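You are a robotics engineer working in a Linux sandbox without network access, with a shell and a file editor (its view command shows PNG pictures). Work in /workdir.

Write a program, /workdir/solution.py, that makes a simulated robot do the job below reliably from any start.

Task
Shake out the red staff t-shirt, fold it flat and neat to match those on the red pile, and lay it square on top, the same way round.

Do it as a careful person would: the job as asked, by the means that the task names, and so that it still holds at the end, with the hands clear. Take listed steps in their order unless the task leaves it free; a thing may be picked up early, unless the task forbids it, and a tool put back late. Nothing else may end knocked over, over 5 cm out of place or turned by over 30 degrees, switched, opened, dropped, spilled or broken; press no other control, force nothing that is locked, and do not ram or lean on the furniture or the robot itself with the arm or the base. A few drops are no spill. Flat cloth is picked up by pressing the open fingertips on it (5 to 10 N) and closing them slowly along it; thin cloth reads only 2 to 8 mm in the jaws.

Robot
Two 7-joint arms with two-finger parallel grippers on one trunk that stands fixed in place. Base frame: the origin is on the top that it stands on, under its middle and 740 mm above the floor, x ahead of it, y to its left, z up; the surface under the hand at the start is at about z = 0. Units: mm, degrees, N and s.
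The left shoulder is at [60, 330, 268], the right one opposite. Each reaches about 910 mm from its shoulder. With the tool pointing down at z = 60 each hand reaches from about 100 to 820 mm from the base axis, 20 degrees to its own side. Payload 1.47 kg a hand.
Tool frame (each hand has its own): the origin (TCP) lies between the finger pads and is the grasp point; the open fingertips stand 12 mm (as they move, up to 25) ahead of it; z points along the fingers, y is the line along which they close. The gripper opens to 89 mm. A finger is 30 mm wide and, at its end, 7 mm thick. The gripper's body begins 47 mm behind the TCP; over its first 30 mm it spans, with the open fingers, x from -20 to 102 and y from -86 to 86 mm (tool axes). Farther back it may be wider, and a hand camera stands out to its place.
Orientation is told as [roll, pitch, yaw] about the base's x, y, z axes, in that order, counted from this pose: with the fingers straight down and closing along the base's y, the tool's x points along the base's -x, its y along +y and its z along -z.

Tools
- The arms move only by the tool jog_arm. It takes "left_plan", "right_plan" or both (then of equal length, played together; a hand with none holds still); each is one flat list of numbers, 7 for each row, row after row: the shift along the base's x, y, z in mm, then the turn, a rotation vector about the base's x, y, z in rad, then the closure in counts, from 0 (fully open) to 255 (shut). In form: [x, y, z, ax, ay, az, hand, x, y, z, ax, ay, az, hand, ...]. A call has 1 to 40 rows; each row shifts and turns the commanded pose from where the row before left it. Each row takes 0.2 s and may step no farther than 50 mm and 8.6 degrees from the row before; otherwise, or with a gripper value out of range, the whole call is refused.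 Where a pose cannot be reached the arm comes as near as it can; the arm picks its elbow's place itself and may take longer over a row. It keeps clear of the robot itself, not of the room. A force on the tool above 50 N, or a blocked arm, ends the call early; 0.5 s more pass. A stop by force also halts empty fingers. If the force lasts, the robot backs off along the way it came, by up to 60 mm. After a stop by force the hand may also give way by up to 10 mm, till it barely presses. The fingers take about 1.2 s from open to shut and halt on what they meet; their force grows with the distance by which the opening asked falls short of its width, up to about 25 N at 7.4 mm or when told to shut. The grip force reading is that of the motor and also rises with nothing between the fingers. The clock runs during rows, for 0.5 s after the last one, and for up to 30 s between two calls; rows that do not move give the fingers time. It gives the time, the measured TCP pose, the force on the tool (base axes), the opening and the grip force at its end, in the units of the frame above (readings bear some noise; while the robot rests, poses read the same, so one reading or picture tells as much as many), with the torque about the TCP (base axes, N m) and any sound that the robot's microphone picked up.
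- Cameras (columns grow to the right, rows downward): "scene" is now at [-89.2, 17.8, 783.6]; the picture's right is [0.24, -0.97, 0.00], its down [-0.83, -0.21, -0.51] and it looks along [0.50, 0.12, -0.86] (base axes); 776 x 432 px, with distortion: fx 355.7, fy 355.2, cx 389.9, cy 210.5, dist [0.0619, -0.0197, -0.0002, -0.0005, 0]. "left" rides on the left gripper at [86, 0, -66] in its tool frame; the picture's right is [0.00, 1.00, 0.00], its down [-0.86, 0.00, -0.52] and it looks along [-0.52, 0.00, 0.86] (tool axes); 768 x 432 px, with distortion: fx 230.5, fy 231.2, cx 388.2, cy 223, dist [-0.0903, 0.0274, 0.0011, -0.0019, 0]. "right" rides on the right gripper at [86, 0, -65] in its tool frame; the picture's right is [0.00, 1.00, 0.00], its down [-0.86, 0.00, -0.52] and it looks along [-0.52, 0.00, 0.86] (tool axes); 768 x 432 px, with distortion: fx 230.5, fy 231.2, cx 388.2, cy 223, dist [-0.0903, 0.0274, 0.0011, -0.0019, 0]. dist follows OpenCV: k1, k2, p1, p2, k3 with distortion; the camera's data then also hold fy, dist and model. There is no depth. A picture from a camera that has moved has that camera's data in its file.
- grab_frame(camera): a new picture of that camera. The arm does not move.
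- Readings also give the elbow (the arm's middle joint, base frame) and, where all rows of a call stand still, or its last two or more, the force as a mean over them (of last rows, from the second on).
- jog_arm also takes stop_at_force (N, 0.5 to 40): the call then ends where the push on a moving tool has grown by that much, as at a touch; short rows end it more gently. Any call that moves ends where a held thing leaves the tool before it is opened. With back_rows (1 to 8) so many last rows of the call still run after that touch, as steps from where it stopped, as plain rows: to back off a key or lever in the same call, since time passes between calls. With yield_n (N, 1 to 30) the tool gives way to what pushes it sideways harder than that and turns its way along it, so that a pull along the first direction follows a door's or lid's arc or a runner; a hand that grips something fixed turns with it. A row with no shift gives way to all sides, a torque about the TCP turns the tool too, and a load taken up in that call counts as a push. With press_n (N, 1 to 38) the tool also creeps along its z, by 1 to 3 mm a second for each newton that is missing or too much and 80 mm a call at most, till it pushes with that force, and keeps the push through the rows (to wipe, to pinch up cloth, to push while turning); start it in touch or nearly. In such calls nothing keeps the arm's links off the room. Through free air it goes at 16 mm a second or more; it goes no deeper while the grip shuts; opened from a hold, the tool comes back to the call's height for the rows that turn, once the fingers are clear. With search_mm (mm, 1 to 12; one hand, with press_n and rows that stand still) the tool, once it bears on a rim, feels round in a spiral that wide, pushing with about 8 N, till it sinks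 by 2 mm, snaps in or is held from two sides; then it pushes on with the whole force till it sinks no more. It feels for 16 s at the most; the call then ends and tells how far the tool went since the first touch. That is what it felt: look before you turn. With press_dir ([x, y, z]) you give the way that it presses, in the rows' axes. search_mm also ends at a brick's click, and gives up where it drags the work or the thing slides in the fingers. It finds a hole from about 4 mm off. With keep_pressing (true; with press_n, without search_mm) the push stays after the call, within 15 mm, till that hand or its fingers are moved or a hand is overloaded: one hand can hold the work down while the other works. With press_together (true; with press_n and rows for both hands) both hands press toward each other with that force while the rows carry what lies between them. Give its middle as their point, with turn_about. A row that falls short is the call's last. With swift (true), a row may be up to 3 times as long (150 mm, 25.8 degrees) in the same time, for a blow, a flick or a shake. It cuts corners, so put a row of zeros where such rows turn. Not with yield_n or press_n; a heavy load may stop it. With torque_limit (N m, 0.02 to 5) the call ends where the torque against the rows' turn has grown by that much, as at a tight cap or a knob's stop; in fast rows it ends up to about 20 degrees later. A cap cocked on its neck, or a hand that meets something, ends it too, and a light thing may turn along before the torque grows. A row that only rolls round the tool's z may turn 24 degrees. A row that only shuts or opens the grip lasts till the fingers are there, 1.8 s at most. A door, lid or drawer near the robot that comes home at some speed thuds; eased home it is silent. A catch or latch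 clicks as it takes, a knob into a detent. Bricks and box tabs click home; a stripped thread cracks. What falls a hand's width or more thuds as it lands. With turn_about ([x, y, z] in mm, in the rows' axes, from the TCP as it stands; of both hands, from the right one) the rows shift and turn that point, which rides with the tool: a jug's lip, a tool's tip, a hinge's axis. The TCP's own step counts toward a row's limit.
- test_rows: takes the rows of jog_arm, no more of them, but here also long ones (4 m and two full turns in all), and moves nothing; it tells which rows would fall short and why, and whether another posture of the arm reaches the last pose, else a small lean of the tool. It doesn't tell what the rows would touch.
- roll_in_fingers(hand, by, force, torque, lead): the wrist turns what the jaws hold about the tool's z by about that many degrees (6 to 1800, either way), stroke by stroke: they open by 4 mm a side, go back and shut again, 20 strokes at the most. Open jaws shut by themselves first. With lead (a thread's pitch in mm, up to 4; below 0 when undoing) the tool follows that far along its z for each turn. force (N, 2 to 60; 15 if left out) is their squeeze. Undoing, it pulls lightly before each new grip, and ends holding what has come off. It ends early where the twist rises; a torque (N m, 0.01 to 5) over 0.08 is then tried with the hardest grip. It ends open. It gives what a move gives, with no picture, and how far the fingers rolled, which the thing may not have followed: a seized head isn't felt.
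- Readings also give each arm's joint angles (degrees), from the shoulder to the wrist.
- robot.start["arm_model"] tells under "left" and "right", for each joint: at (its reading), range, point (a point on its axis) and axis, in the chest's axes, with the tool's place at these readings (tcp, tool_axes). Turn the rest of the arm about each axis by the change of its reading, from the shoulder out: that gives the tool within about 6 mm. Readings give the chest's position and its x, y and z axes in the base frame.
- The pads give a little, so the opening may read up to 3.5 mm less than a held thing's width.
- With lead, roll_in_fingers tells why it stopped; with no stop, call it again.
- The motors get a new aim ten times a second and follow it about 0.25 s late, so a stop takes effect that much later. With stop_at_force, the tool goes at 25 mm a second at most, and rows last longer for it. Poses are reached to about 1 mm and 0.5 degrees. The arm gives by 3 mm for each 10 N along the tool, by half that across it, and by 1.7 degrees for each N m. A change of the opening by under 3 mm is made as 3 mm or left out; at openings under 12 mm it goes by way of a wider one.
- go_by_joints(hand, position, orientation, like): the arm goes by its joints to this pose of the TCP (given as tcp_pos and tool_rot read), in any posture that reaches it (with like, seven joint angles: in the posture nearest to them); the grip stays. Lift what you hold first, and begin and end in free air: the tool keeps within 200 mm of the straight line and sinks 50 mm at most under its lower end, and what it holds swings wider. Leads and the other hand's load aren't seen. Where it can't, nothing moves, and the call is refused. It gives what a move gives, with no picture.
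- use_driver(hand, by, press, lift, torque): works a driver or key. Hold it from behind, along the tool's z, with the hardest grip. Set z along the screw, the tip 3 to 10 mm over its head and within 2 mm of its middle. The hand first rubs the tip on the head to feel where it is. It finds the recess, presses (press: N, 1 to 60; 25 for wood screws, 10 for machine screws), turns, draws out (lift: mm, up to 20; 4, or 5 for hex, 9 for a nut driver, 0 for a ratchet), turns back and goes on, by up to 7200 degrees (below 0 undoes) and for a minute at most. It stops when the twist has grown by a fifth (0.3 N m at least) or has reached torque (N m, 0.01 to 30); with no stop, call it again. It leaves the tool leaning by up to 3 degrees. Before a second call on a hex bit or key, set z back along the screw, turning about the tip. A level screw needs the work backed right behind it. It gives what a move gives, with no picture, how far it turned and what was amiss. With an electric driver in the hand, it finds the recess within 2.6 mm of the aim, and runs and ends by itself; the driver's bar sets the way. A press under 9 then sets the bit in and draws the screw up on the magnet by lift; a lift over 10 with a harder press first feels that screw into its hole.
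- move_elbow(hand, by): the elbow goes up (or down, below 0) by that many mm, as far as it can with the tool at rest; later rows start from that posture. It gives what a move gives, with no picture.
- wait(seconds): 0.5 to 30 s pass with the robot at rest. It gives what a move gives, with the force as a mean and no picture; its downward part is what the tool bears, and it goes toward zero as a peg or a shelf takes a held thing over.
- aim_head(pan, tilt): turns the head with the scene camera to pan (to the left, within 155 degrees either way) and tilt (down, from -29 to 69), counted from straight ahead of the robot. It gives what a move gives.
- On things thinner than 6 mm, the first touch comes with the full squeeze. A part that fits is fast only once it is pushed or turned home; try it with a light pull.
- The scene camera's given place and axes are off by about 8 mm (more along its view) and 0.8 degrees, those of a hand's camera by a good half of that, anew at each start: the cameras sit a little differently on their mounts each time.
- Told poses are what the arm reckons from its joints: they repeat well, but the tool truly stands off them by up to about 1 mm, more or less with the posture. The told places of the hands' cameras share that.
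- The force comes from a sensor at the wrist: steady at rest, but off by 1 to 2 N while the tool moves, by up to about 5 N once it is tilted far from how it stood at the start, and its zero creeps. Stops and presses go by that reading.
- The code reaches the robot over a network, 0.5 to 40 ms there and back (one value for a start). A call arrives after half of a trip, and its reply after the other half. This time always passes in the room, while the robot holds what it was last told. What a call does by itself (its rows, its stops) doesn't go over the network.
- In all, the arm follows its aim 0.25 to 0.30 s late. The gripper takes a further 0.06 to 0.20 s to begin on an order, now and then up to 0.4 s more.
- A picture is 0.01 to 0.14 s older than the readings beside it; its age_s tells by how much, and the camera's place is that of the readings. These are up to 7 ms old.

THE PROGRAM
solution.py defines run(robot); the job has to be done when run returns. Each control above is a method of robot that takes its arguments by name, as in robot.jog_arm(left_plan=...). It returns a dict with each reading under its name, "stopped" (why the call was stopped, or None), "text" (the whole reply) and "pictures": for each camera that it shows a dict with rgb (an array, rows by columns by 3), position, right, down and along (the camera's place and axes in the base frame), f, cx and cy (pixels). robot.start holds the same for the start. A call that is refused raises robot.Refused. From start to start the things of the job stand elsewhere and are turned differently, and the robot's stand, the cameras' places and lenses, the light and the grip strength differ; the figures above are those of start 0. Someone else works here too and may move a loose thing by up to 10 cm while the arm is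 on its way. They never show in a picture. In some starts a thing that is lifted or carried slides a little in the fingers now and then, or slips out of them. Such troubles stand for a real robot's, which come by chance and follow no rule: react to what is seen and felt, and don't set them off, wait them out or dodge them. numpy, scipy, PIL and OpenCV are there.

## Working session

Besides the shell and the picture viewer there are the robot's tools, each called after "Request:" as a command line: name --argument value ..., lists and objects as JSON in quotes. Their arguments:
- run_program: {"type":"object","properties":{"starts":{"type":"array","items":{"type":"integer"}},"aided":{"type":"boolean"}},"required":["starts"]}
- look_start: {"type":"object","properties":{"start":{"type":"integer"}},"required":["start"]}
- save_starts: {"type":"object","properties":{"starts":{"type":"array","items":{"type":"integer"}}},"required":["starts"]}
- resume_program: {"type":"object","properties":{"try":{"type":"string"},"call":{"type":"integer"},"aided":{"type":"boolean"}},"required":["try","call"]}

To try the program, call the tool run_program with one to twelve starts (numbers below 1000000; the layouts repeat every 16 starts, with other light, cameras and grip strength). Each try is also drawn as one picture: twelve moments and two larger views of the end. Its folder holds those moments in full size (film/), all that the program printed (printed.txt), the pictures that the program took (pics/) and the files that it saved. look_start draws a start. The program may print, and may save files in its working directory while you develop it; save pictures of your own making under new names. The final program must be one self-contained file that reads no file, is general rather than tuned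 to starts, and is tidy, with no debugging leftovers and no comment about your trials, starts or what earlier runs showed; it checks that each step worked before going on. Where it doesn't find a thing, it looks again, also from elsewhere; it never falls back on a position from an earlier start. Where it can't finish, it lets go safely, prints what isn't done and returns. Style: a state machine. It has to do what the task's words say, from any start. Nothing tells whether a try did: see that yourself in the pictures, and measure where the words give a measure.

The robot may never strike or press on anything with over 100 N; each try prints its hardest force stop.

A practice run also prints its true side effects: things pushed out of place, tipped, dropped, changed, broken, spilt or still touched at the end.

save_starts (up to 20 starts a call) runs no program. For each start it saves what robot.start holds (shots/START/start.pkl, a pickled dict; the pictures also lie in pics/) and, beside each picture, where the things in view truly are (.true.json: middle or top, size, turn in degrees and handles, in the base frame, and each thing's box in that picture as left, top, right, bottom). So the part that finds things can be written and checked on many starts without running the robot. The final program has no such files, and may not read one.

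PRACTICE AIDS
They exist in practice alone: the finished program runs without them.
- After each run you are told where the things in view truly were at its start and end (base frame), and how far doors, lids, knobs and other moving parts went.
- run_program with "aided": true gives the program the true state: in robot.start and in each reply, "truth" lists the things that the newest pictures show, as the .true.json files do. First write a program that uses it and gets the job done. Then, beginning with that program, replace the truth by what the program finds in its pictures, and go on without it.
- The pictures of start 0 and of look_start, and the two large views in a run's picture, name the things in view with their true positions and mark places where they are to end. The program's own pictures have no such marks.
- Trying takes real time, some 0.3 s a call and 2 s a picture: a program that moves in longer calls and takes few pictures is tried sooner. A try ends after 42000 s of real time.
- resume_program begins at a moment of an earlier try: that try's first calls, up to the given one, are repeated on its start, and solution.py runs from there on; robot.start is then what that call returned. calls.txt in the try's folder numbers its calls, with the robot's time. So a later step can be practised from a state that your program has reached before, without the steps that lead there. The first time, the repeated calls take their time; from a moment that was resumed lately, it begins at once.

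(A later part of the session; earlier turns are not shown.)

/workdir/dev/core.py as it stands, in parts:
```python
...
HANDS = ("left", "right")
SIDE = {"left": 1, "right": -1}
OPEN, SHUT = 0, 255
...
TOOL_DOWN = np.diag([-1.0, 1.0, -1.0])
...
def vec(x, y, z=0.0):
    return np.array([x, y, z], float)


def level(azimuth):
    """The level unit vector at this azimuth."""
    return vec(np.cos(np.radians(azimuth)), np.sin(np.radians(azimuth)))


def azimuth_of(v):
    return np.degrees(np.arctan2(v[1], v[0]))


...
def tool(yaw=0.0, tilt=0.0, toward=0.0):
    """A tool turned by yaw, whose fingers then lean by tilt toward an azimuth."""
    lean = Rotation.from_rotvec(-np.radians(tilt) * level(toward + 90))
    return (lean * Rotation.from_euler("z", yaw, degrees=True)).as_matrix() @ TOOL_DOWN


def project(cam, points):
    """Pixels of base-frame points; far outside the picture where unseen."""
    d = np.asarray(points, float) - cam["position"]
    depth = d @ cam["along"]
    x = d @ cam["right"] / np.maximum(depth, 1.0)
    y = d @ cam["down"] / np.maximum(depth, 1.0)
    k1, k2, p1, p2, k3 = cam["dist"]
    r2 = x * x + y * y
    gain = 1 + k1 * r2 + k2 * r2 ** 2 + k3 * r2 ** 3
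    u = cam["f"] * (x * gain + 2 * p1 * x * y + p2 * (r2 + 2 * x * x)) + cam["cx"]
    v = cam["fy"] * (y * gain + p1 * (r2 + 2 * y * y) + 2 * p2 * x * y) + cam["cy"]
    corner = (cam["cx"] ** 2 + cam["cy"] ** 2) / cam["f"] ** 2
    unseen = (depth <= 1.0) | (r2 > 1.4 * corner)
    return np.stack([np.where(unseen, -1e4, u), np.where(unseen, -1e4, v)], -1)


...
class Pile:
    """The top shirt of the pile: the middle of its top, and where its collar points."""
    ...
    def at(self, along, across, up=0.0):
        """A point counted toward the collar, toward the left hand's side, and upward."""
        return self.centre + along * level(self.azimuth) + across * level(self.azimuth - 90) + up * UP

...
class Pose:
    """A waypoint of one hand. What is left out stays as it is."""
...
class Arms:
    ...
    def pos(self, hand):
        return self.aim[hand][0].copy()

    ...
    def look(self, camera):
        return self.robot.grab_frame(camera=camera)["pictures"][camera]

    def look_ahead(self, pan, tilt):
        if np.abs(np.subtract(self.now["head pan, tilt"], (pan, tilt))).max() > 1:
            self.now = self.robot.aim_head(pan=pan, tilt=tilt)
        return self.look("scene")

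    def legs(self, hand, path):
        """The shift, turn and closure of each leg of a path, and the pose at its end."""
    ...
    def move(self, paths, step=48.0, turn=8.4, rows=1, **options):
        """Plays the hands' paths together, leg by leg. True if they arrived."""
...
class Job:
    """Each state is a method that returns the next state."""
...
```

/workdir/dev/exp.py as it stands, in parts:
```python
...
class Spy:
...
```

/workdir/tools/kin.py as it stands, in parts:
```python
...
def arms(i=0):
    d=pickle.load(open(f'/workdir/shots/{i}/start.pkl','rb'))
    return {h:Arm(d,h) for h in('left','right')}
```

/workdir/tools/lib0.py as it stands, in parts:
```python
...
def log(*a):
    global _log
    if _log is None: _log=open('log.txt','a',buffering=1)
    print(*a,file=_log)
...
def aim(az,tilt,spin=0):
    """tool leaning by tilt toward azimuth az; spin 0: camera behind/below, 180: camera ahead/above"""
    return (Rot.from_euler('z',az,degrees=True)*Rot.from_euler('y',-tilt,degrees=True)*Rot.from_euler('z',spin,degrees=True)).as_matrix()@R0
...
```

```bash
cd /workdir; cat dev/arms.py dev/job.py dev/exp.py dev/mk.py
```

```text
# ------------------------------------------------------------------ motion

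class Setback(Exception):
    """A step did not work; the shirt has to be taken up afresh."""


@dataclass
class Pose:
    """A waypoint of one hand. What is left out stays as it is."""
    pos: np.ndarray = None
    rot: np.ndarray = None
    grip: int = None


class Arms:
    """Moves the hands through waypoints and keeps the latest readings."""

    def __init__(self, robot):
        self.robot = robot
        self.now = robot.start
        self.aim = {h: self.measured(h) for h in HANDS}
        self.grip = {h: int(np.clip(255 * (1 - self.width(h) / 89), 0, 255)) for h in HANDS}

    def measured(self, hand):
        rot = Rotation.from_euler("xyz", self.now[hand + "_tool_rot"], degrees=True).as_matrix()
        return np.array(self.now[hand + "_tcp_pos"], float), rot @ TOOL_DOWN

    def pos(self, hand):
        return self.aim[hand][0].copy()

    def width(self, hand):
        return self.now[hand + "_width"]

    def force(self, hand):
        return np.array(self.now[hand + "_force"], float)

    def holds(self, hand):
        return self.grip[hand] == SHUT and self.width(hand) > 0.6

    def look(self, camera):
        return self.robot.grab_frame(camera=camera)["pictures"][camera]

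    def look_ahead(self, pan, tilt):
        if np.abs(np.subtract(self.now["head pan, tilt"], (pan, tilt))).max() > 1:
            self.now = self.robot.aim_head(pan=pan, tilt=tilt)
        return self.look("scene")

    def legs(self, hand, path):
        """The shift, turn and closure of each leg of a path, and the pose at its end."""
        (pos, rot), grip, legs = self.aim[hand], self.grip[hand], []
        for pose in path:
            to_pos = pos if pose.pos is None else pose.pos
            to_rot = rot if pose.rot is None else pose.rot
            grip = grip if pose.grip is None else pose.grip
            legs.append((to_pos - pos, Rotation.from_matrix(to_rot @ rot.T).as_rotvec(), grip))
            pos, rot = to_pos, to_rot
        return legs, (pos, rot)

    def move(self, paths, step=48.0, turn=8.4, rows=1, **options):
        """Plays the hands' paths together, leg by leg. True if they arrived."""
        plans = {h: self.legs(h, p if isinstance(p, list) else [p]) for h, p in paths.items()}
        counts = np.max([[max(np.linalg.norm(shift) / step, np.degrees(np.linalg.norm(swing)) / turn)
                          for shift, swing, _ in legs] for legs, _ in plans.values()], 0)
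        counts = np.maximum(np.ceil(counts), rows).astype(int)
        table = {h: [[*(shift / n), *(swing / n), grip]
                     for (shift, swing, grip), n in zip(legs, counts) for _ in range(n)]
                 for h, (legs, _) in plans.items()}
        for first in range(0, counts.sum(), 40):
            chunk = {h + "_plan": [float(x) for row in table[h][first:first + 40] for x in row] for h in table}
            self.now = self.robot.jog_arm(**chunk, **options)
            if self.now["stopped"]:
                break
        arrived = not self.now["stopped"]
        for hand, (legs, end) in plans.items():
            self.grip[hand] = legs[-1][2]
            pos, rot = self.measured(hand)
            off = (np.linalg.norm(pos - end[0]) > 12
                   or Rotation.from_matrix(rot @ end[1].T).magnitude() > np.radians(5))
            pressed = "press_n" in options
            self.aim[hand] = (pos, rot) if off or pressed or self.now["stopped"] else end
            arrived = arrived and (pressed or not off)
        return arrived

    def carry(self, paths, **options):
        """Moves with the cloth, and makes sure that it is still held."""
        held = [h for h in HANDS if self.holds(h)]
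        arrived = self.move(paths, **options)
        if any(self.grip[h] == SHUT and not self.holds(h) for h in held):
            raise Setback("the shirt slipped out of the fingers")
        return arrived

    def pinch(self, hands):
        """Presses the open fingertips on flat cloth and closes them along it."""
        self.move({h: [Pose(), Pose(grip=SHUT)] for h in hands}, rows=[4, 1], press_n=6)
        return all(self.holds(h) for h in hands)

    def set_posture(self, hand, pos, like):
        self.now = self.robot.go_by_joints(hand=hand, position=list(pos), orientation=[0, 0, 0], like=like)
        self.aim[hand] = self.measured(hand)


# ----------------------------------------------------------------- the job

PARK = {"left": vec(280, 330, 380), "right": vec(330, -420, 380)}
ELBOW_OUT = [50, -45, -25, 122, -18, 100, -150]
TABLE_GAZE = (0, 55)
CURTAIN_GAZE = (0, 33)
BEFORE_PINCH = 26.0     # height of the TCP at which open fingertips are about to touch flat cloth


class Job:
    """Each state is a method that returns the next state."""

    def __init__(self, robot):
        self.arms = Arms(robot)
        self.pile = None
        self.span = None
        self.corner_tries = 0

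    def both(self, waypoints, **options):
        """Carries the shirt along waypoints(hand, side)."""
        return self.arms.carry({h: waypoints(h, SIDE[h]) for h in HANDS}, **options)

    def park(self):
        self.arms.move({h: Pose(PARK[h], tool(), OPEN) for h in HANDS})

    def survey(self):
        arms = self.arms
        for hand in HANDS:
            if abs(arms.now[hand + "_joint angles"][0] - ELBOW_OUT[0]) > 50:
                arms.set_posture(hand, PARK[hand], ELBOW_OUT)
        self.park()
        logo = find_logo(arms.look_ahead(*TABLE_GAZE), vec(450, -50, 30), 500)
        cams = []
        for aside in (90, -90):
            arms.move({"right": Pose(vec(logo[0] - 70, logo[1] - 55 + aside, 390), tool(0, -4))})
            cams.append(arms.look("right"))
        seen = [find_logo(cam, logo, 180) for cam in cams]
        logo = crossing(cams[0], seen[0], cams[1], seen[1])
        self.pile = find_pile(cams[1], logo)
        return self.grab

    def find_heap(self, cam):
        view = View.flat(cam, vec(380, 0, 55), 0, (300, 400), 3.0)
        heap = loose_cloth(cam, view, self.pile, 8000)
        return None if heap is None else view.centre(heap)

    def grab(self):
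        """Takes the heap by its top, on the side away from the pile."""
        arms = self.arms
        heap = self.find_heap(arms.look_ahead(*TABLE_GAZE))
        for height in (118, 90, 60, BEFORE_PINCH):
            arms.move({"right": Pose(vec(heap[0], heap[1], 300), tool(0, -5), OPEN)})
            heap = self.find_heap(arms.look("right"))
            spot = heap + 55 * level(azimuth_of(heap - self.pile.centre) - 10)
            arms.move({"right": [Pose(vec(*spot[:2], 200), tool()), Pose(vec(*spot[:2], height)), Pose(grip=SHUT)]})
            if arms.holds("right"):
                return self.first_corner
        raise Setback("the heap could not be gripped")

    def take_tip(self, hand, tip, inward):
        """Looks closely at a tip of the cloth that lies on the table, and pinches it."""
        arms = self.arms
        for _ in range(2):
            rot = tool(np.clip(wrap(inward), -35, 35))
            arms.carry({hand: Pose(tip + 20 * level(inward) + 120 * UP, rot, 70)})
            view = View.flat(arms.look(hand), tip, 0, (130, 130), 1.5)
            found = find_tip(view, cloth_of(view), inward + 180, tip)
            if found is None:
                break
            tip, inward = found
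            spot = vec(*(tip + 22 * level(inward))[:2], BEFORE_PINCH)
            arms.carry({hand: [Pose(spot + 40 * UP, tool(np.clip(wrap(inward), -35, 35))), Pose(spot)]})
            if arms.pinch([hand]):
                return tip
        raise Setback("a corner could not be pinched")

    def trailing_tip(self, heading):
        """The end of the cloth that was laid down along this heading."""
        cam = self.arms.look_ahead(*TABLE_GAZE)
        view = View.flat(cam, vec(330, 0, 5), 0, (210, 230), 2.0)
        cloth = loose_cloth(cam, view, self.pile, 2000)
        found = None if cloth is None else find_tip(view, cloth, heading + 180)
        if found is None:
            raise Setback("no corner came to lie on the table")
        return found[0], heading + np.clip(wrap(found[1] - heading), -25, 25)

    def first_corner(self):
        """The shirt hangs from one hand. Its lowest tip, a corner of the hem, goes to the other."""
        arms, heading = self.arms, -40
        start = vec(195, 70, 720)
        end = start + 400 * level(heading) - 380 * UP
        arms.carry({"right": [Pose(vec(290, 50, 450)), Pose(vec(250, 50, 720), tool(0, 55, 45)),
                              Pose(start, tool(0, 55, 60)), Pose(), Pose(end, tool(0, 10, 45)),
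                              Pose(end + 40 * level(heading))]}, rows=[1, 1, 1, 2, 1, 1])
        tip = self.take_tip("left", *self.trailing_tip(heading))
        held = arms.pos("right")
        self.span = np.linalg.norm((held - tip)[:2]) + held[2] - 110
        self.corner_tries = 0
        return self.second_corner

    def second_corner(self):
        """The shirt hangs stretched between the hands. The right one changes over to its lowest tip."""
        arms, span = self.arms, self.span
        top = 900 - 0.7 * span
        aside = {"left": 0.44 * span, "right": -0.56 * span}
        raised = {"left": 0, "right": 50}
        if arms.pos("left")[2] < 100:
            arms.carry({"left": Pose(vec(300, 100, 250)), "right": Pose(vec(400, -250, 480))})
        self.both(lambda h, s: [Pose(vec(x, aside[h], z + raised[h]), tool(0, tilt)) for x, z, tilt in
                                ((240, top, 0), (190, top, 0), (490, top - 285, 0), (520, top - 285, 0))])
        tip = self.trailing_tip(0)
        drop = self.pile.at(0, 0, 100)
        arms.carry({"right": [Pose(drop), Pose(grip=60), Pose(drop + vec(-40, 0, 130))]})
        self.take_tip("right", *tip)
        self.corner_tries += 1
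        return self.shake_out

    def stretch(self, least, most):
        """Parts the hands until the cloth between them is taut. Gives their distance."""
        arms = self.arms
        pull = lambda: (arms.force("right") - arms.force("left"))[1] / 2
        slack, span = pull(), least
        while span < most and pull() - slack < 3:
            step = 25 if span < 450 else 35
            span += step
            self.both(lambda h, s: Pose(arms.pos(h) + vec(0, s * step / 2)))
        return span

    def shake_out(self):
        """Holds the shirt up, shakes it, and sees whether it hangs by its hem."""
        arms = self.arms
        arms.carry({"left": [Pose(vec(400, 220, 350), tool(40, 10)), Pose(vec(330, 185, 760), tool(70, 55))],
                    "right": [Pose(vec(330, -130, 350), tool(-40, 10)), Pose(vec(330, -185, 760), tool(-70, 55))]})
        self.span = self.stretch(370, 700)
        if self.span < 500:
            up = {h: arms.pos(h) for h in HANDS}
            self.both(lambda h, s: [Pose(up[h] - 110 * UP), Pose(), Pose(up[h]), Pose()] * 2, step=150, swift=True)
            fill, front = hangs_open(arms.look_ahead(*CURTAIN_GAZE), up["left"], up["right"])
            print("hang", self.span, round(fill, 2), front)
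            if fill > 0.9 and front:
                return self.spread_top
        if self.corner_tries >= 3:
            raise Setback("the shirt would not hang open")
        return self.second_corner

    def spread_top(self):
        """Lays the upper half of the shirt on the table, face up, with the collar toward the robot."""
        arms, heading, half = self.arms, -12, self.span / 2 - 8
        start = vec(205, -5)

        def over(s, ahead, z, tilt):
            return Pose(start + ahead * level(heading) + s * half * level(heading + 90) + z * UP,
                        tool(heading + 70 * s, tilt))
        self.both(lambda h, s: [over(s, 0, 700, 45), over(s, 30, 620, 35), over(s, 360, 350, 20), over(s, 300, 130, 0)])
        arms.move({h: [Pose(grip=80), Pose(arms.pos(h) + vec(-20, 50 * SIDE[h], 150), grip=OPEN)] for h in HANDS})
        return self.take_shoulders
"""dev wrapper: logging, truth"""
import sys,time
sys.path[:0]=['/workdir/tools']
import numpy as np
from lib0 import log,which,aim,lean
class Spy:
    def __init__(s,r): s.r=r; s.start=r.start; s.T=None; s.t=0; s.npic=3
    def __getattr__(s,n):
        f=getattr(s.r,n)
        def g(**k):
            d=f(**k)
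            if n=='grab_frame':
                t=d.get('truth') or []
                t=t.get('things',t) if isinstance(t,dict) else t
                t=[x for x in t if x['name'].startswith('red')]
                if t: s.T=t=t[0]; log('  pic',k['camera'],'own',np.array(t['own_corners']).astype(int).tolist(),'neck',np.array(t['neck']).astype(int).tolist(),'top',t['top_z'],'corners',np.array(t['corners']).astype(int).tolist())
                else: log('  pic',k['camera'])
            elif n!='test_rows':
                s.t=d['time']; I=lambda x:[int(round(v)) for v in x]
                log(f"{n[:3]} t={d['time']}",*[f"{h[0].upper()}{I(d[h+'_tcp_pos'])}{I(d[h+'_tool_rot'])} F{d[h+'_force']} w{d[h+'_width']}" for h in('left','right')],d['stopped'] or '')
                last=d['text'].splitlines()[-1]
                if 'short' in last or 'reach' in last: log('   !!',last[:300])
            return d
        return g
def drive(job,state,most=30):
    for _ in range(most):
        if state is None: break
        log('==',state.__name__)
        try: state=state()
        except Exception as e:
            import traceback; log(traceback.format_exc()); print('END in',state.__name__,repr(e)); break
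# joins the parts
import sys
parts=sys.argv[1:] or ['base','see']
open('/workdir/dev/core.py','w').write(''.join(open(f'/workdir/dev/{p}.py').read() for p in parts))
```

```bash
cd /workdir; ls runs; cat runs/007_start10/solution.py; cat tools/lib0.py
```

```text
002_start1
003_start0
004_start0
005_start0
005_start5
005_start8
006_start0
006_start1
006_start3
007_start0
007_start1
007_start10
007_start2
007_start3
007_start6
008_start10
009_start2
010_start0
010_start1
010_start10
010_start11
010_start12
010_start14
010_start2
010_start4
010_start5
010_start6
010_start7
010_start8
011_start108
011_start17
011_start34
011_start51
011_start74
011_start89
012_start0
012_start1
012_start10
012_start11
012_start12
012_start2
012_start3
012_start4
012_start5
012_start6
012_start7
012_start9
import sys,os
sys.path.insert(0,'/workdir/tools')
from lib0 import *
DRY=False
def V(*a): return np.array(a,float)
def dirv(a): return V(np.cos(np.radians(a)),np.sin(np.radians(a)),0)
def pitch(t,yaw,az=0): return (Rot.from_rotvec(-np.radians(t)*dirv(az+90))*Rot.from_euler('z',yaw,degrees=True)).as_matrix()@R0
def pinch(b,pts,opening=70):
    """pts: hand -> (xy, yaw)"""
    z=200 if DRY else 22
    b.move(**{h:[(V(*p[:2],z+70),pitch(0,y),opening),(V(*p[:2],z+2),None,None)] for h,(p,y) in pts.items()},tag='pinch down')
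    for h in pts: b.pic(h)
    if not DRY:
        b.move(**{h:[(None,None,None),(None,None,255)] for h in pts},n=[4,1],press_n=6,tag='pinch')
def run(robot):
    b=Bot(robot); t=b.truth(); c=np.array(t['centre']); n=np.array(t['neck'])
    g=(c+n)/2
    if b.last['right_joint angles'][0]<0:
        b.last=robot.go_by_joints(hand='right',position=[370,-250,350],orientation=[0,0,0],like=[60,-30,-22,120,-12,88,-140]); b.rep('gbj')
    b.move(right=[([g[0],g[1],220],[0,0,0]),([g[0],g[1],200 if DRY else 125],None)],left=[([300,350,350],),(None,)],tag='down')
    if not DRY: b.move(right=(None,None,255),tag='close')
    b.move(right=[([300,50,450],),([280,30,720],pitch(55,0,45))],tag='lift')
    b.head(0,48); b.pic('scene'); oc=np.array(b.T['own_corners']); i=int(np.argmin(oc[:2,2])); 
    L=630 if DRY else 720-oc[i][2]
    b.move(right=[([240,70,L],pitch(40,0,45)),([450,-180,L-210],pitch(10,0,45))],tag='drag')
    b.pic('scene'); A=V(290,20,0) if DRY else np.array(b.T['own_corners'][i])
    d=b.pos('right')-A; d[2]=0; d/=np.linalg.norm(d)
    pinch(b,{'left':(A+d*22,-30)})
    W=L-30
    b.move(left=[([300,100,250],None),([260,W*.44,480],pitch(0,0))],right=[([400,-250,480],None),([260,-W*.56,520],pitch(0,0))],tag='stretch')
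    b.pic('scene')
    B=V(260,0,80) if DRY else np.array(b.T['own_corners'][1-i])
    z=480-B[2]
    b.move(left=[([230,W*.44,z],),([510,W*.44,z-230],)],right=[([230,-W*.56,z+40],),([510,-W*.56,z-190],)],tag='lay')
    b.pic('scene')
    b.move(right=[([520,-270,200 if DRY else 130],None,None),(None,None,60),([480,-270,260],None,0)],tag='drop')
    b.pic('scene')
    B=V(270,0,0) if DRY else np.array(b.T['own_corners'][1-i])
    pinch(b,{'right':(B+[22,0,0],0)})
    b.move(left=[([400,230,350],pitch(10,40)),([330,220,760],pitch(55,70))],right=[([330,-130,350],pitch(10,-40)),([330,-220,760],pitch(55,-70))],tag='spread')
    b.head(0,32); b.pic('scene')
    pl,pr=b.pos('left'),b.pos('right'); dz=V(0,0,-110)
    b.move(left=[(pl+dz,),(None,),(pl,),(None,)]*2,right=[(pr+dz,),(None,),(pr,),(None,)]*2,step=150,swift=True,tag='shake')
    b.pic('scene')
import numpy as np, json, time
from scipy.spatial.transform import Rotation as Rot
R0=np.diag([-1.,1,-1])
def rpy2R(r): return Rot.from_euler('xyz',r,degrees=True).as_matrix()@R0
def R2rpy(R): return Rot.from_matrix(R@R0.T).as_euler('xyz',degrees=True)
_log=None
def log(*a):
    global _log
    if _log is None: _log=open('log.txt','a',buffering=1)
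    print(*a,file=_log)
class Bot:
    def __init__(s,robot):
        s.r=robot; s.last=robot.start; s.t0=time.time()
        s.grip={h:(0 if robot.start[h+'_width']>60 else 255) for h in('left','right')}
        s.cmd={}
    def mpos(s,h): return np.array(s.last[h+'_tcp_pos'],float)
    def mR(s,h): return rpy2R(s.last[h+'_tool_rot'])
    def pos(s,h): return s.cmd[h][0].copy() if h in s.cmd else s.mpos(h)
    def R(s,h): return s.cmd[h][1].copy() if h in s.cmd else s.mR(h)
    def rep(s,tag=''):
        l=s.last
        log(f"[{tag}] t={l['time']} real={time.time()-s.t0:.0f} stop={l['stopped']}")
        for h in('left','right'):
            log('   ',h[0],l[h+'_tcp_pos'],l[h+'_tool_rot'],'F',l[h+'_force'],'w',l[h+'_width'],'gf',l[h+'_gripper_force'],'q',l[h+'_joint angles'])
    def truth(s,d=None):
        t=(d or s.last).get('truth')
        if not t: return None
        if isinstance(t,dict): t=t.get('things',t)
        for x in t:
            if x['name'].startswith('red'): return x
    def rows(s,h,wps,n):
        p,R=s.pos(h),s.R(h); g=s.grip[h]; out=[]
        for (q,r,c),k in zip(wps,n):
            q=p if q is None else np.array(q,float)
            R2=R if r is None else (rpy2R(r) if np.ndim(r)==1 else r)
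            c=g if c is None else c
            rv=Rot.from_matrix(R2@R.T).as_rotvec()
            for i in range(k):
                out.append(list((q-p)/k)+list(rv/k)+[int(round(g+(c-g)*(i+1)/k))])
            p,R,g=q,R2,c
        s.cmd[h]=(p,R)
        return out,g
    def counts(s,h,wps,step,turn):
        p,R=s.pos(h),s.R(h); n=[]
        for q,r,c in wps:
            q=p if q is None else np.array(q,float)
            R2=R if r is None else (rpy2R(r) if np.ndim(r)==1 else r)
            a=np.degrees(Rot.from_matrix(R2@R.T).magnitude())
            n.append(max(1,int(np.ceil(np.linalg.norm(q-p)/step)),int(np.ceil(a/turn)))); p,R=q,R2
        return n
    def move(s,left=None,right=None,step=45,turn=8,n=None,tag='',**kw):
        W={h:w for h,w in(('left',left),('right',right)) if w is not None}
        W={h:([w] if isinstance(w,tuple) else w) for h,w in W.items()}
        W={h:[tuple(x)+(None,)*(3-len(x)) for x in w] for h,w in W.items()}
        cn=np.max([s.counts(h,w,step,turn) for h,w in W.items()],0)
        if n is not None: cn=np.maximum(cn,n)
        RR={}
        for h,w in W.items(): RR[h],s.grip[h]=s.rows(h,w,cn)
        N=int(sum(cn))
        for i in range(0,N,40):
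            s.last=s.r.jog_arm(**{h+'_plan':[float(x) for row in RR[h][i:i+40] for x in row] for h in RR},**kw)
            if s.last['stopped']: break
        for h in W:
            e=np.linalg.norm(s.mpos(h)-s.pos(h)); a=np.degrees(Rot.from_matrix(s.mR(h)@s.R(h).T).magnitude())
            if (e>15 or a>4) and not kw: print('SHORT',tag,h,round(e),round(a),str(s.last['stopped'])[:90]); log('SHORT',s.last['text'].splitlines()[-1])
            if s.last['stopped'] or 'press_n' in kw or np.linalg.norm(s.mpos(h)-s.pos(h))>15: s.cmd.pop(h)
        s.rep(tag)
        return s.last
    def pic(s,c):
        d=s.r.grab_frame(camera=c)
        t=s.truth(d)
        s.T=t
        if t: log('  truth own',t['own_corners'],'neck',t.get('neck'),'top',t['top_z'],'open',t['lies_open'],'corners',t['corners'])
        log('  pic',c)
        return d['pictures'][c]
    def head(s,pan,tilt):
        s.last=s.r.aim_head(pan=pan,tilt=tilt); return s.last
def frame(z,x=None,y=None):
    z=np.array(z,float); z/=np.linalg.norm(z)
    if x is not None:
        x=np.array(x,float); x=x-z*(x@z); x/=np.linalg.norm(x); y=np.cross(z,x)
    else:
        y=np.array(y,float); y=y-z*(y@z); y/=np.linalg.norm(y); x=np.cross(y,z)
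    return np.stack([x,y,z],1)
def aim(az,tilt,spin=0):
    """tool leaning by tilt toward azimuth az; spin 0: camera behind/below, 180: camera ahead/above"""
    return (Rot.from_euler('z',az,degrees=True)*Rot.from_euler('y',-tilt,degrees=True)*Rot.from_euler('z',spin,degrees=True)).as_matrix()@R0
def which(robot):
    import pickle
    for i in range(16):
        d=pickle.load(open(f'/workdir/shots/{i}/start.pkl','rb'))
        if np.linalg.norm(np.subtract(d['left_tcp_pos'],robot.start['left_tcp_pos']))<2 and np.linalg.norm(np.subtract(d['right_tcp_pos'],robot.start['right_tcp_pos']))<2: return i
def V(*a): return np.array(a,float)
def dirv(a): return V(np.cos(np.radians(a)),np.sin(np.radians(a)),0)
def pitch(t,yaw,az=0): return (Rot.from_rotvec(-np.radians(t)*dirv(az+90))*Rot.from_euler('z',yaw,degrees=True)).as_matrix()@R0
SH={'left':V(60,330,268),'right':V(60,-330,268)}
def lean(h,p,yaw,least=0,far=605):
    d=np.array(p,float)-SH[h]; az=np.degrees(np.arctan2(d[1],d[0])); r=np.hypot(d[0],d[1])
    for t in np.arange(least,100,1.0):
        s,c=np.sin(np.radians(t)),np.cos(np.radians(t))
        if np.hypot(r-247*s-76*c,d[2]+247*c-76*s)<far: break
    return pitch(t,yaw,az)
def redmask(rgb):
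    f=rgb.astype(np.float32)+4
    import cv2
    f=cv2.GaussianBlur(f,(0,0),0.8)
    r,g,b=f[...,0],f[...,1],f[...,2]
    return (r>1.6*g)&((g-b)<0.2*(r-b))
```

View /workdir/start0/pics/000_scene.png

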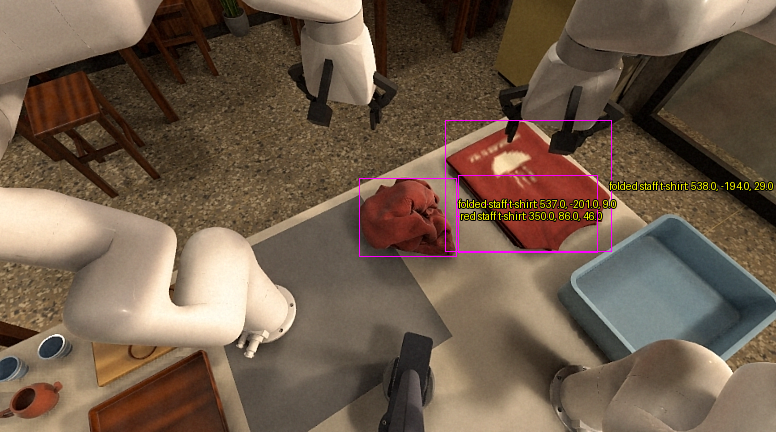

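```bash
cd /workdir; ls runs/007_start10 runs/007_start10/pics runs/007_start10/film; cat runs/007_start10/calls.txt | cut -c1-110 | tail -12; cat tools/mont.py; cat tools/k1.py; sed -n 1,200p tools/kin.py
```

```text
runs/007_start10:
calls.txt
film
film.png
log.txt
pics
printed.txt
solution.py

runs/007_start10/film:
00_0s.png
01_5s.png
02_10s.png
03_13s.png
04_19s.png
05_23s.png
06_29s.png
07_36s.png
08_41s.png
09_41s.png
10_44s.png
11_44s.png

runs/007_start10/pics:
000_left.json
000_left.png
000_right.json
000_right.png
000_scene.json
000_scene.png
006_scene.json
006_scene.png
008_scene.json
008_scene.png
010_left.json
010_left.png
014_scene.json
014_scene.png
016_scene.json
016_scene.png
018_scene.json
018_scene.png
020_right.json
020_right.png
026_scene.json
026_scene.png
028_scene.json
028_scene.png
13 25.9 s jog_arm
14 25.9 s grab_frame
15 28.8 s jog_arm
16 28.8 s grab_frame
17 31.8 s jog_arm
18 31.8 s grab_frame
19 35.5 s jog_arm
20 39.8 s jog_arm
21 41.0 s aim_head
22 41.1 s grab_frame
23 43.5 s jog_arm
24 43.5 s grab_frame
import sys,cv2,numpy as np,glob,os
# usage: mont.py out cols scale files...   (file may carry :x0,y0,x1,y1 crop and :r for 180 turn)
out,cols,sc=sys.argv[1],int(sys.argv[2]),float(sys.argv[3])
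ims=[]
for a in sys.argv[4:]:
    f,*o=a.split(':')
    for g in sorted(glob.glob(f)):
        im=cv2.imread(g)
        for x in o:
            if x=='r': im=im[::-1,::-1]
            else:
                x0,y0,x1,y1=map(int,x.split(',')); im=im[y0:y1,x0:x1]
        im=cv2.resize(im,None,fx=sc,fy=sc,interpolation=cv2.INTER_CUBIC if sc>1 else cv2.INTER_AREA)
        p=g.split('/'); cv2.putText(im,(p[1].split('start')[-1]+'/' if len(p)>2 else '')+os.path.basename(g)[:-4],(4,14),0,0.5,(0,255,255),1)
        ims.append(im)
H=max(i.shape[0] for i in ims);W=max(i.shape[1] for i in ims)
rows=(len(ims)+cols-1)//cols
M=np.zeros((rows*H,cols*W,3),np.uint8)
for k,i in enumerate(ims): M[k//cols*H:k//cols*H+i.shape[0],k%cols*W:k%cols*W+i.shape[1]]=i
cv2.imwrite(out,M,[1,90]); print(M.shape)
import sys; sys.path.insert(0,'/workdir/tools')
from kin import *; from lib0 import aim,V,dirv,pitch
A=arms(0); SG={'left':1,'right':-1}
P={'A':(538,-194),'B':(574,-229),'C':(538,-265),'D':(467,-265),'E':(503,-229)}
ev,eu=dirv(226),dirv(136)
def ori(az,tilt,total): return aim(az,tilt,total-az)
def tw(s,front,tau,conv): 
    az=front+180+s*tau-(360 if s>0 else 0); return aim(az,90+conv,180*s)
for tau,conv in((90,0),(120,0),(150,0),(90,20),(120,20),(150,20)):
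  for T,pc in P.items():
    c=V(*pc,0)+10*ev; out=''
    for h,s in SG.items():
        a=A[h]; q=a.q0.copy(); Lh=607
        def at(sv,z,R): return (c+ev*sv+eu*s*103+[0,0,39+z]-25*R[:,2],R)
        K=[(V(250,s*128,24),pitch(0,0)),(V(300,s*118,300),pitch(20,30*s,-90*s)),(V(350,s*118,550),tw(s,0,90,-25)),(V(350,s*128,720),tw(s,0,tau,conv)),
           at(150,Lh+40,tw(s,46,tau,conv)),at(150,Lh,tw(s,46,tau,conv)),at(0,Lh-150,tw(s,46,tau,conv)),
           at(-150,Lh-300,ori(-44,55,136) if s>0 else ori(40,55,-44)),at(-20,170,ori(-44,40,90) if s>0 else ori(60,25,0)),at(114,25,ori(46-90*s,30,46))]
        for i,(p,R) in enumerate(K):
            q,w=a.track(q,p,R)
            if w[0]>3 or w[1]>2: out+=f' {h[0]}{i}:{w[0]:.0f}/{w[1]:.0f}'
    print(tau,conv,T,out)
import numpy as np, pickle
from scipy.spatial.transform import Rotation as Rot
from scipy.optimize import least_squares
R0=np.diag([-1.,1,-1])
def rpy2R(r): return Rot.from_euler('xyz',r,degrees=True).as_matrix()@R0
def R2rpy(R): return Rot.from_matrix(R@R0.T).as_euler('xyz',degrees=True)
def frame(z,x=None,y=None):
    z=np.array(z,float); z/=np.linalg.norm(z)
    if x is not None:
        x=np.array(x,float); x=x-z*(x@z); x/=np.linalg.norm(x); y=np.cross(z,x)
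    else:
        y=np.array(y,float); y=y-z*(y@z); y/=np.linalg.norm(y); x=np.cross(y,z)
    return np.stack([x,y,z],1)
def rod(a,t):
    K=np.array([[0,-a[2],a[1]],[a[2],0,-a[0]],[-a[1],a[0],0]])
    return np.eye(3)+np.sin(t)*K+(1-np.cos(t))*K@K
class Arm:
    def __init__(s,start,h):
        m=start['arm_model'][h]; c=np.array(start['chest position'])
        s.q0=np.radians(m['at']); s.lim=np.radians(m['range']); s.P=np.array(m['point'])+c
        s.A=np.array(m['axis']); s.A/=np.linalg.norm(s.A,axis=1,keepdims=True)
        s.tcp=np.array(m['tcp'])+c; s.R=np.array(m['tool_axes']).T
    def fk(s,q):
        R=np.eye(3); t=np.zeros(3); P=[];A=[]
        for i in range(7):
            P.append(R@s.P[i]+t); A.append(R@s.A[i])
            Q=rod(s.A[i],q[i]-s.q0[i]); t=t+R@(s.P[i]-Q@s.P[i]); R=R@Q
        return R@s.tcp+t,R@s.R,np.array(P),np.array(A)
    def step(s,q,p,R,it=30):
        q=q.copy()
        for _ in range(it):
            t,Q,P,A=s.fk(q)
            e=np.r_[(p-t)/300,Rot.from_matrix(R@Q.T).as_rotvec()]
            if np.linalg.norm(e)<1e-3: break
            J=np.vstack([np.cross(A,t-P).T/300,A.T])
            n=np.linalg.norm(e)
            if n>0.3: e*=0.3/n
            free=np.ones(7)
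            for _ in range(3):
                Jf=J*free
                d=Jf.T@np.linalg.solve(Jf@Jf.T+2e-3*np.eye(6),e)
                bad=((q+d<s.lim[:,0])|(q+d>s.lim[:,1]))&(free>0)
                if not bad.any(): break
                free[bad]=0
            q=np.clip(q+d,s.lim[:,0],s.lim[:,1])
        t,Q,P,A=s.fk(q)
        return q,np.linalg.norm(p-t),np.degrees(Rot.from_matrix(R@Q.T).magnitude())
    def track(s,q,p,R):
        t,Q,_,_=s.fk(q); p=np.array(p,float); rv=Rot.from_matrix(R@Q.T).as_rotvec()
        n=int(max(np.linalg.norm(p-t)/40,np.linalg.norm(rv)/0.14))+1; worst=(0,0)
        for i in range(1,n+1):
            q,a,b=s.step(q,t+(p-t)*i/n,Rot.from_rotvec(rv*i/n).as_matrix()@Q)
            worst=(max(worst[0],a),max(worst[1],b))
        return q,worst
def arms(i=0):
    d=pickle.load(open(f'/workdir/shots/{i}/start.pkl','rb'))
    return {h:Arm(d,h) for h in('left','right')}
```

```bash
cd /workdir; python tools/mont.py viz/a.jpg 2 1 runs/007_start10/pics/028_scene.png runs/007_start2/pics/028_scene.png runs/007_start10/film/11_44s.png runs/007_start10/film/08_41s.png; tail -8 runs/007_start10/log.txt | cut -c1-300
```

```text
(864, 1552, 3)
    r [327.7, -212.7, 757.2] [53.0, -16.1, -76.5] F [-0.3, 13.1, 0.0] w 4.5 gf 27.3 q [80.9, -30.7, -4.0, 72.4, -57.6, 106.0, -68.2]
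  truth own [[341.0, -201.0, 742.0], [335.0, 197.0, 743.0], [346.0, 243.0, 244.0], [344.0, -226.0, 234.0]] neck [359.0, -14.0, 159.0] top 768.0 open 0.1 corners [[320.0, 231.0, 256.0], [317.0, -228.0, 248.0], [417.0, -242.0, 227.0], [391.0, 264.0, 247.0]]
  pic scene
[shake] t=43.5 real=844 stop=None
    l [326.6, 213.6, 757.0] [-53.0, -15.8, 76.9] F [-0.8, -13.1, 1.0] w 5.1 gf 28.0 q [22.9, -33.2, 9.9, 75.9, -20.4, 87.9, -86.0]
    r [327.3, -212.4, 756.9] [53.2, -16.3, -76.8] F [-0.4, 12.7, 0.1] w 4.5 gf 27.5 q [81.6, -30.8, -4.0, 72.7, -58.3, 106.3, -67.9]
  truth own [[341.0, -201.0, 742.0], [335.0, 197.0, 743.0], [347.0, 248.0, 243.0], [360.0, -222.0, 232.0]] neck [365.0, -14.0, 158.0] top 768.0 open 0.1 corners [[321.0, 239.0, 255.0], [340.0, -236.0, 760.0], [433.0, -240.0, 228.0], [394.0, 263.0, 245.0]]
  pic scene
```

View /workdir/viz/a.jpg

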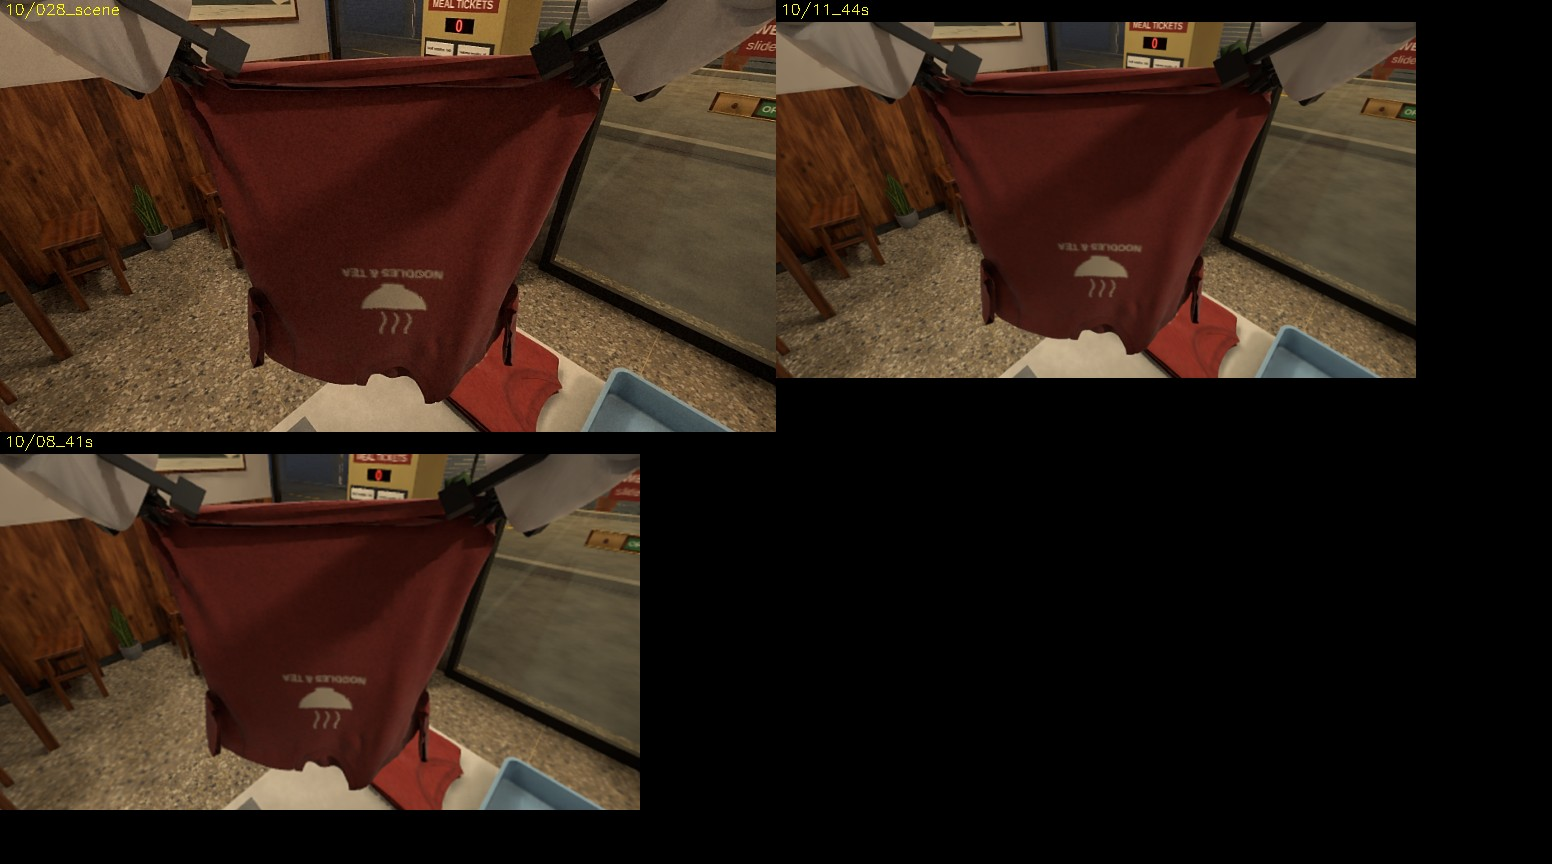

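```bash
cd /workdir
cat >> dev/base.py <<'E'
E
python - <<'E'
import re
s=open('/workdir/dev/base.py').read()
s=s.replace('''def project(cam, points):''','''def reaching(hand, pos, yaw, least=0.0):
    """A tool turned by yaw that leans no more than the arm needs to reach pos."""
    d = pos - vec(60, 330 * SIDE[hand], 268)
    tilts = np.radians(np.arange(least, 100.0))
    wrist = np.hypot(np.hypot(d[0], d[1]) - 247 * np.sin(tilts) - 76 * np.cos(tilts),
                     d[2] + 247 * np.cos(tilts) - 76 * np.sin(tilts))
    tilt = tilts[np.argmax(wrist < 595)] if (wrist < 595).any() else tilts[np.argmin(wrist)]
    return tool(yaw, np.degrees(tilt), azimuth_of(d))


def project(cam, points):''')
open('/workdir/dev/base.py','w').write(s)
E
python dev/mk.py base see arms job
cat > dev/x.py <<'E'
"""helpers for resumed experiments"""
import sys
sys.path[:0]=['/workdir/dev','/workdir/tools']
from core import *
from exp import Spy,log,drive
PC={'A':(538,-194),'B':(574,-229),'C':(538,-265),'D':(467,-265),'E':(503,-229)}
def resumed(robot,lay,shut=HANDS):
    sp=Spy(robot); j=Job(sp); j.sp=sp
    j.pile=Pile(vec(*PC[lay],39),226.,365.,280.,None)
    for h in shut: j.arms.grip[h]=SHUT
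    return j
def pair(c,heading,half,z,yaw,grip=None,lean_in=0):
    def f(h,s):
        p=vec(c[0],c[1],z)+s*half*level(heading+90)
        y=heading+(yaw[h] if isinstance(yaw,dict) else s*yaw)
        R=reaching(h,p,y)
        if lean_in: R=tool(0,lean_in,heading-90*s)@TOOL_DOWN.T@R
        return Pose(p,R,grip)
    return f
def go(j,*fs,**k):
    return j.arms.move({h:[f(h,SIDE[h]) for f in fs] for h in HANDS},**k)
E
cat > solution.py <<'E'
import sys
sys.path.insert(0,'/workdir/dev')
from x import *
def run(robot):
    j=resumed(robot,'E'); a=j.arms; P=j.pile
    for h in HANDS: a.aim[h]=(vec(330,220*SIDE[h],760),a.aim[h][1])
    lane=lambda b,off=340: P.at(b-188,off)
    c=vec(240,-5); H=20
    go(j,pair(vec(380,60),15,200,720,70),pair(lane(-50),40,200,560,70),pair(lane(-80),46,200,150,70),pair(lane(60),35,200,85,70),pair(c,H,200,45,70))
    a.look_ahead(0,58)
    go(j,pair(c,H,175,70,70,lean_in=10),pair(c,H,135,80,70,lean_in=20),pair(c,H,100,62,70,lean_in=25),pair(c,H,88,38,70,lean_in=25),step=25)
    a.look('scene')
    a.move({h:Pose(grip=150) for h in HANDS})
    go(j,pair(c,H,110,110,70,lean_in=25),pair(c,H,220,250,0,grip=100))
    a.look('scene')
    Y={'left':-80,'right':-90}
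    for half in(100,88,75,60):
        paths={h:pair(c,H,half,150,Y)(h,SIDE[h]) for h in HANDS}
        pl={h+'_plan':[float(x) for x in(*l[0],*l[1],l[2])] for h in HANDS for l in a.legs(h,[paths[h]])[0]}
        log(half,robot.test_rows(**pl)['text'][:600])
E
```

```text
(no output)
```

Request:
resume_program --try "007_start10" --call 24 --aided true

```text
start 10: the program ran to its end; ended at 60 s after 12 calls; force stops 0; side effects: staff shirt on the floor; picture: runs/013_start10/film.png
truly, at the start (base frame, mm): red staff t-shirt middle [352.0, 38.0, 46.0], its own corners (two of the hem, then the upper outer ends) [[388.0, -63.0, 2.0], [379.0, -27.0, 1.0], [447.0, -5.0, 30.0], [436.0, -14.0, 4.0]], the middle of its top edge [328.0, 96.0, 79.0], 12% lying open; folded staff t-shirt middle [503.0, -229.0, 29.0], turned 136.0 degrees; folded staff t-shirt middle [502.0, -236.0, 9.0], turned 134.0 degrees; laundry basket middle [251.0, -499.0, 45.0], turned 135.0 degrees
truly, at the end (base frame, mm): red staff t-shirt middle [448.0, 184.0, -715.0], its own corners (two of the hem, then the upper outer ends) [[614.0, 29.0, -669.0], [427.0, 328.0, -738.0], [232.0, 329.0, -739.0], [546.0, 24.0, -739.0]], the middle of its top edge [424.0, 198.0, -738.0], 22% lying open; folded staff t-shirt middle [503.0, -248.0, 29.0], turned 143.0 degrees; folded staff t-shirt middle [510.0, -258.0, 9.0], turned 140.0 degrees; laundry basket middle [251.0, -499.0, 45.0], turned 135.0 degrees
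```

```bash
cd /workdir; cut -c1-330 runs/013_start10/log.txt; ls runs/013_start10/pics runs/013_start10/film
```

```text
jog t=50.9 L[172, 185, 42][0, -1, 91] F[2.1, -4.2, 0.0] w5.1 R[310, -191, 44][0, -1, -50] F[-0.8, 5.6, 0.6] w4.5 
aim t=52.2 L[172, 185, 42][0, -1, 91] F[2.4, -4.3, 0.2] w5.1 R[310, -191, 44][0, -1, -50] F[-0.9, 5.4, 0.5] w4.5 
  pic scene own [[302, -182, 25], [172, 166, 27], [364, 268, -318], [610, -6, -153]] neck [581, 51, -289] top 49.0 corners [[173, 219, 17], [325, -211, 24], [657, -56, -147], [401, 280, -320]]
jog t=54.8 L[209, 80, 36][-8, 22, 89] F[-0.9, 2.8, 7.8] w5.1 R[270, -88, 36][8, 23, -49] F[0.6, 0.1, 1.7] w3.8 
  pic scene own [[260, -73, 24], [210, 57, 30], [320, 275, -289], [612, -9, -163]] neck [553, 64, -311] top 51.0 corners [[351, 312, -295], [180, 68, 12], [327, -107, 11], [684, 14, -217]]
jog t=57.0 L[208, 80, 37][-8, 22, 89] F[-0.4, -0.3, 1.1] w37.1 R[270, -88, 35][8, 23, -49] F[0.2, 0.3, 0.6] w35.8 
jog t=59.9 L[164, 204, 247][0, -1, 20] F[0.5, -0.3, 0.3] w54.1 R[316, -212, 248][0, -1, 19] F[0.0, -0.4, 0.4] w54.1 
  pic scene own [[614, 29, -668], [427, 328, -738], [232, 329, -739], [546, 24, -739]] neck [424, 198, -738] top -661.0 corners [[408, 369, -724], [215, 329, -731], [535, 1, -725], [646, 83, -725]]
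100 every row is in reach
88 every row is in reach
75 every row is in reach
60 every row is in reach
runs/013_start10/film:
00_0s.png
01_5s.png
02_13s.png
03_26s.png
04_32s.png
05_40s.png
06_44s.png
07_51s.png
08_52s.png
09_60s.png
10_60s.png
11_60s.png

runs/013_start10/pics:
031_scene.json
031_scene.png
035_scene.json
035_scene.png
037_scene.json
037_scene.png
041_scene.json
041_scene.png
```

View /workdir/runs/013_start10/film.png

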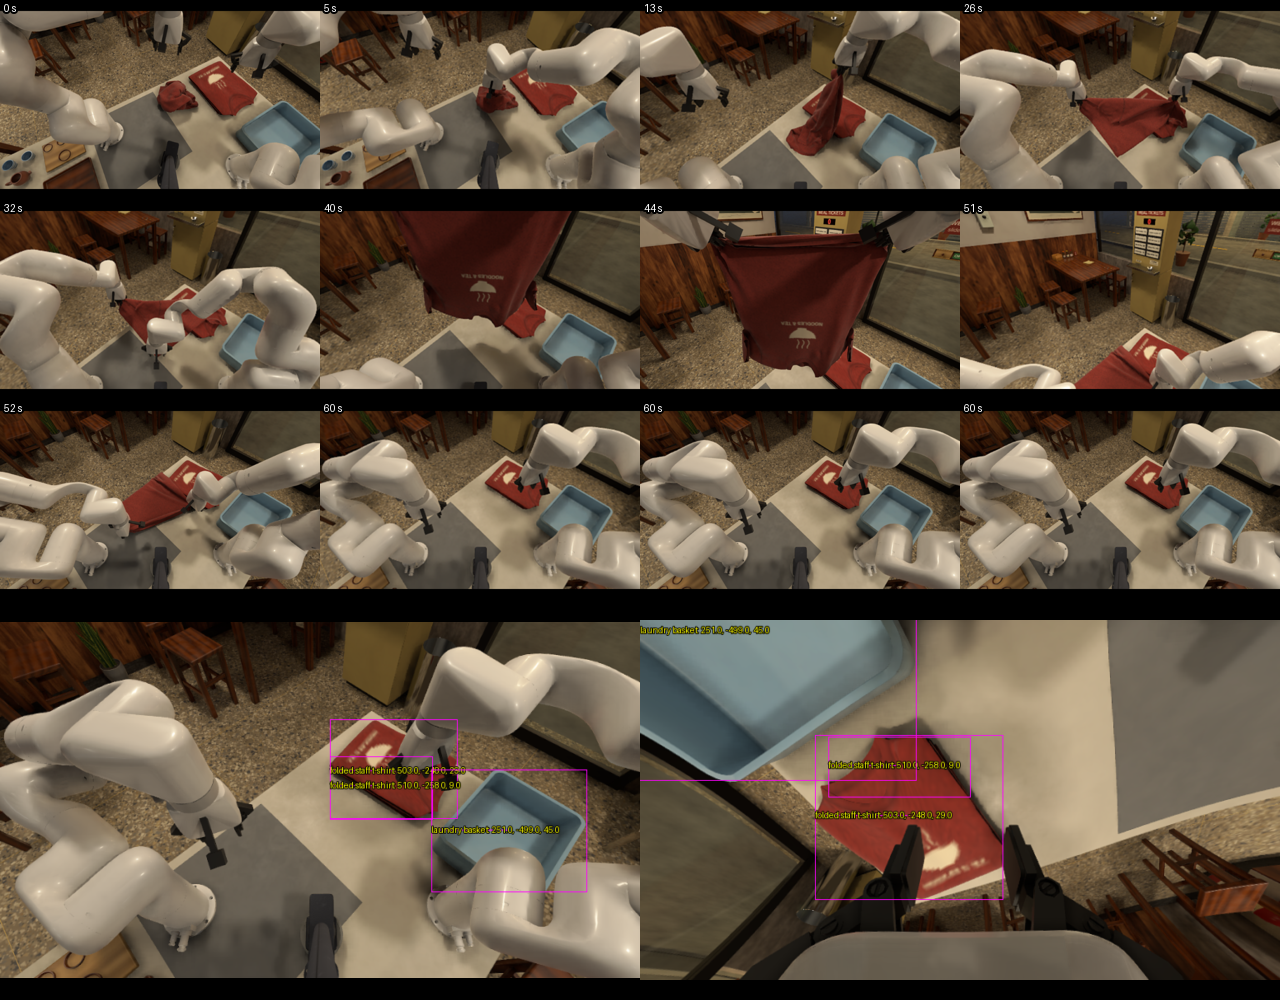

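```bash
cd /workdir; python tools/mont.py viz/a.jpg 2 2 'runs/013_start10/pics/03[57]_scene.png:230,110,620,340'; cat runs/013_start10/calls.txt | tail -13; grep -l pile runs/007_start10/* 2>/dev/null; cat runs/007_start10/printed.txt | tail -5
```

```text
(460, 1560, 3)
24 43.5 s grab_frame
25 50.9 s jog_arm
26 52.2 s aim_head
27 52.2 s grab_frame
28 54.8 s jog_arm
29 54.8 s grab_frame
30 57.0 s jog_arm
31 59.9 s jog_arm
32 59.9 s grab_frame
33 59.9 s test_rows
34 59.9 s test_rows
35 59.9 s test_rows
36 60.0 s test_rows
```

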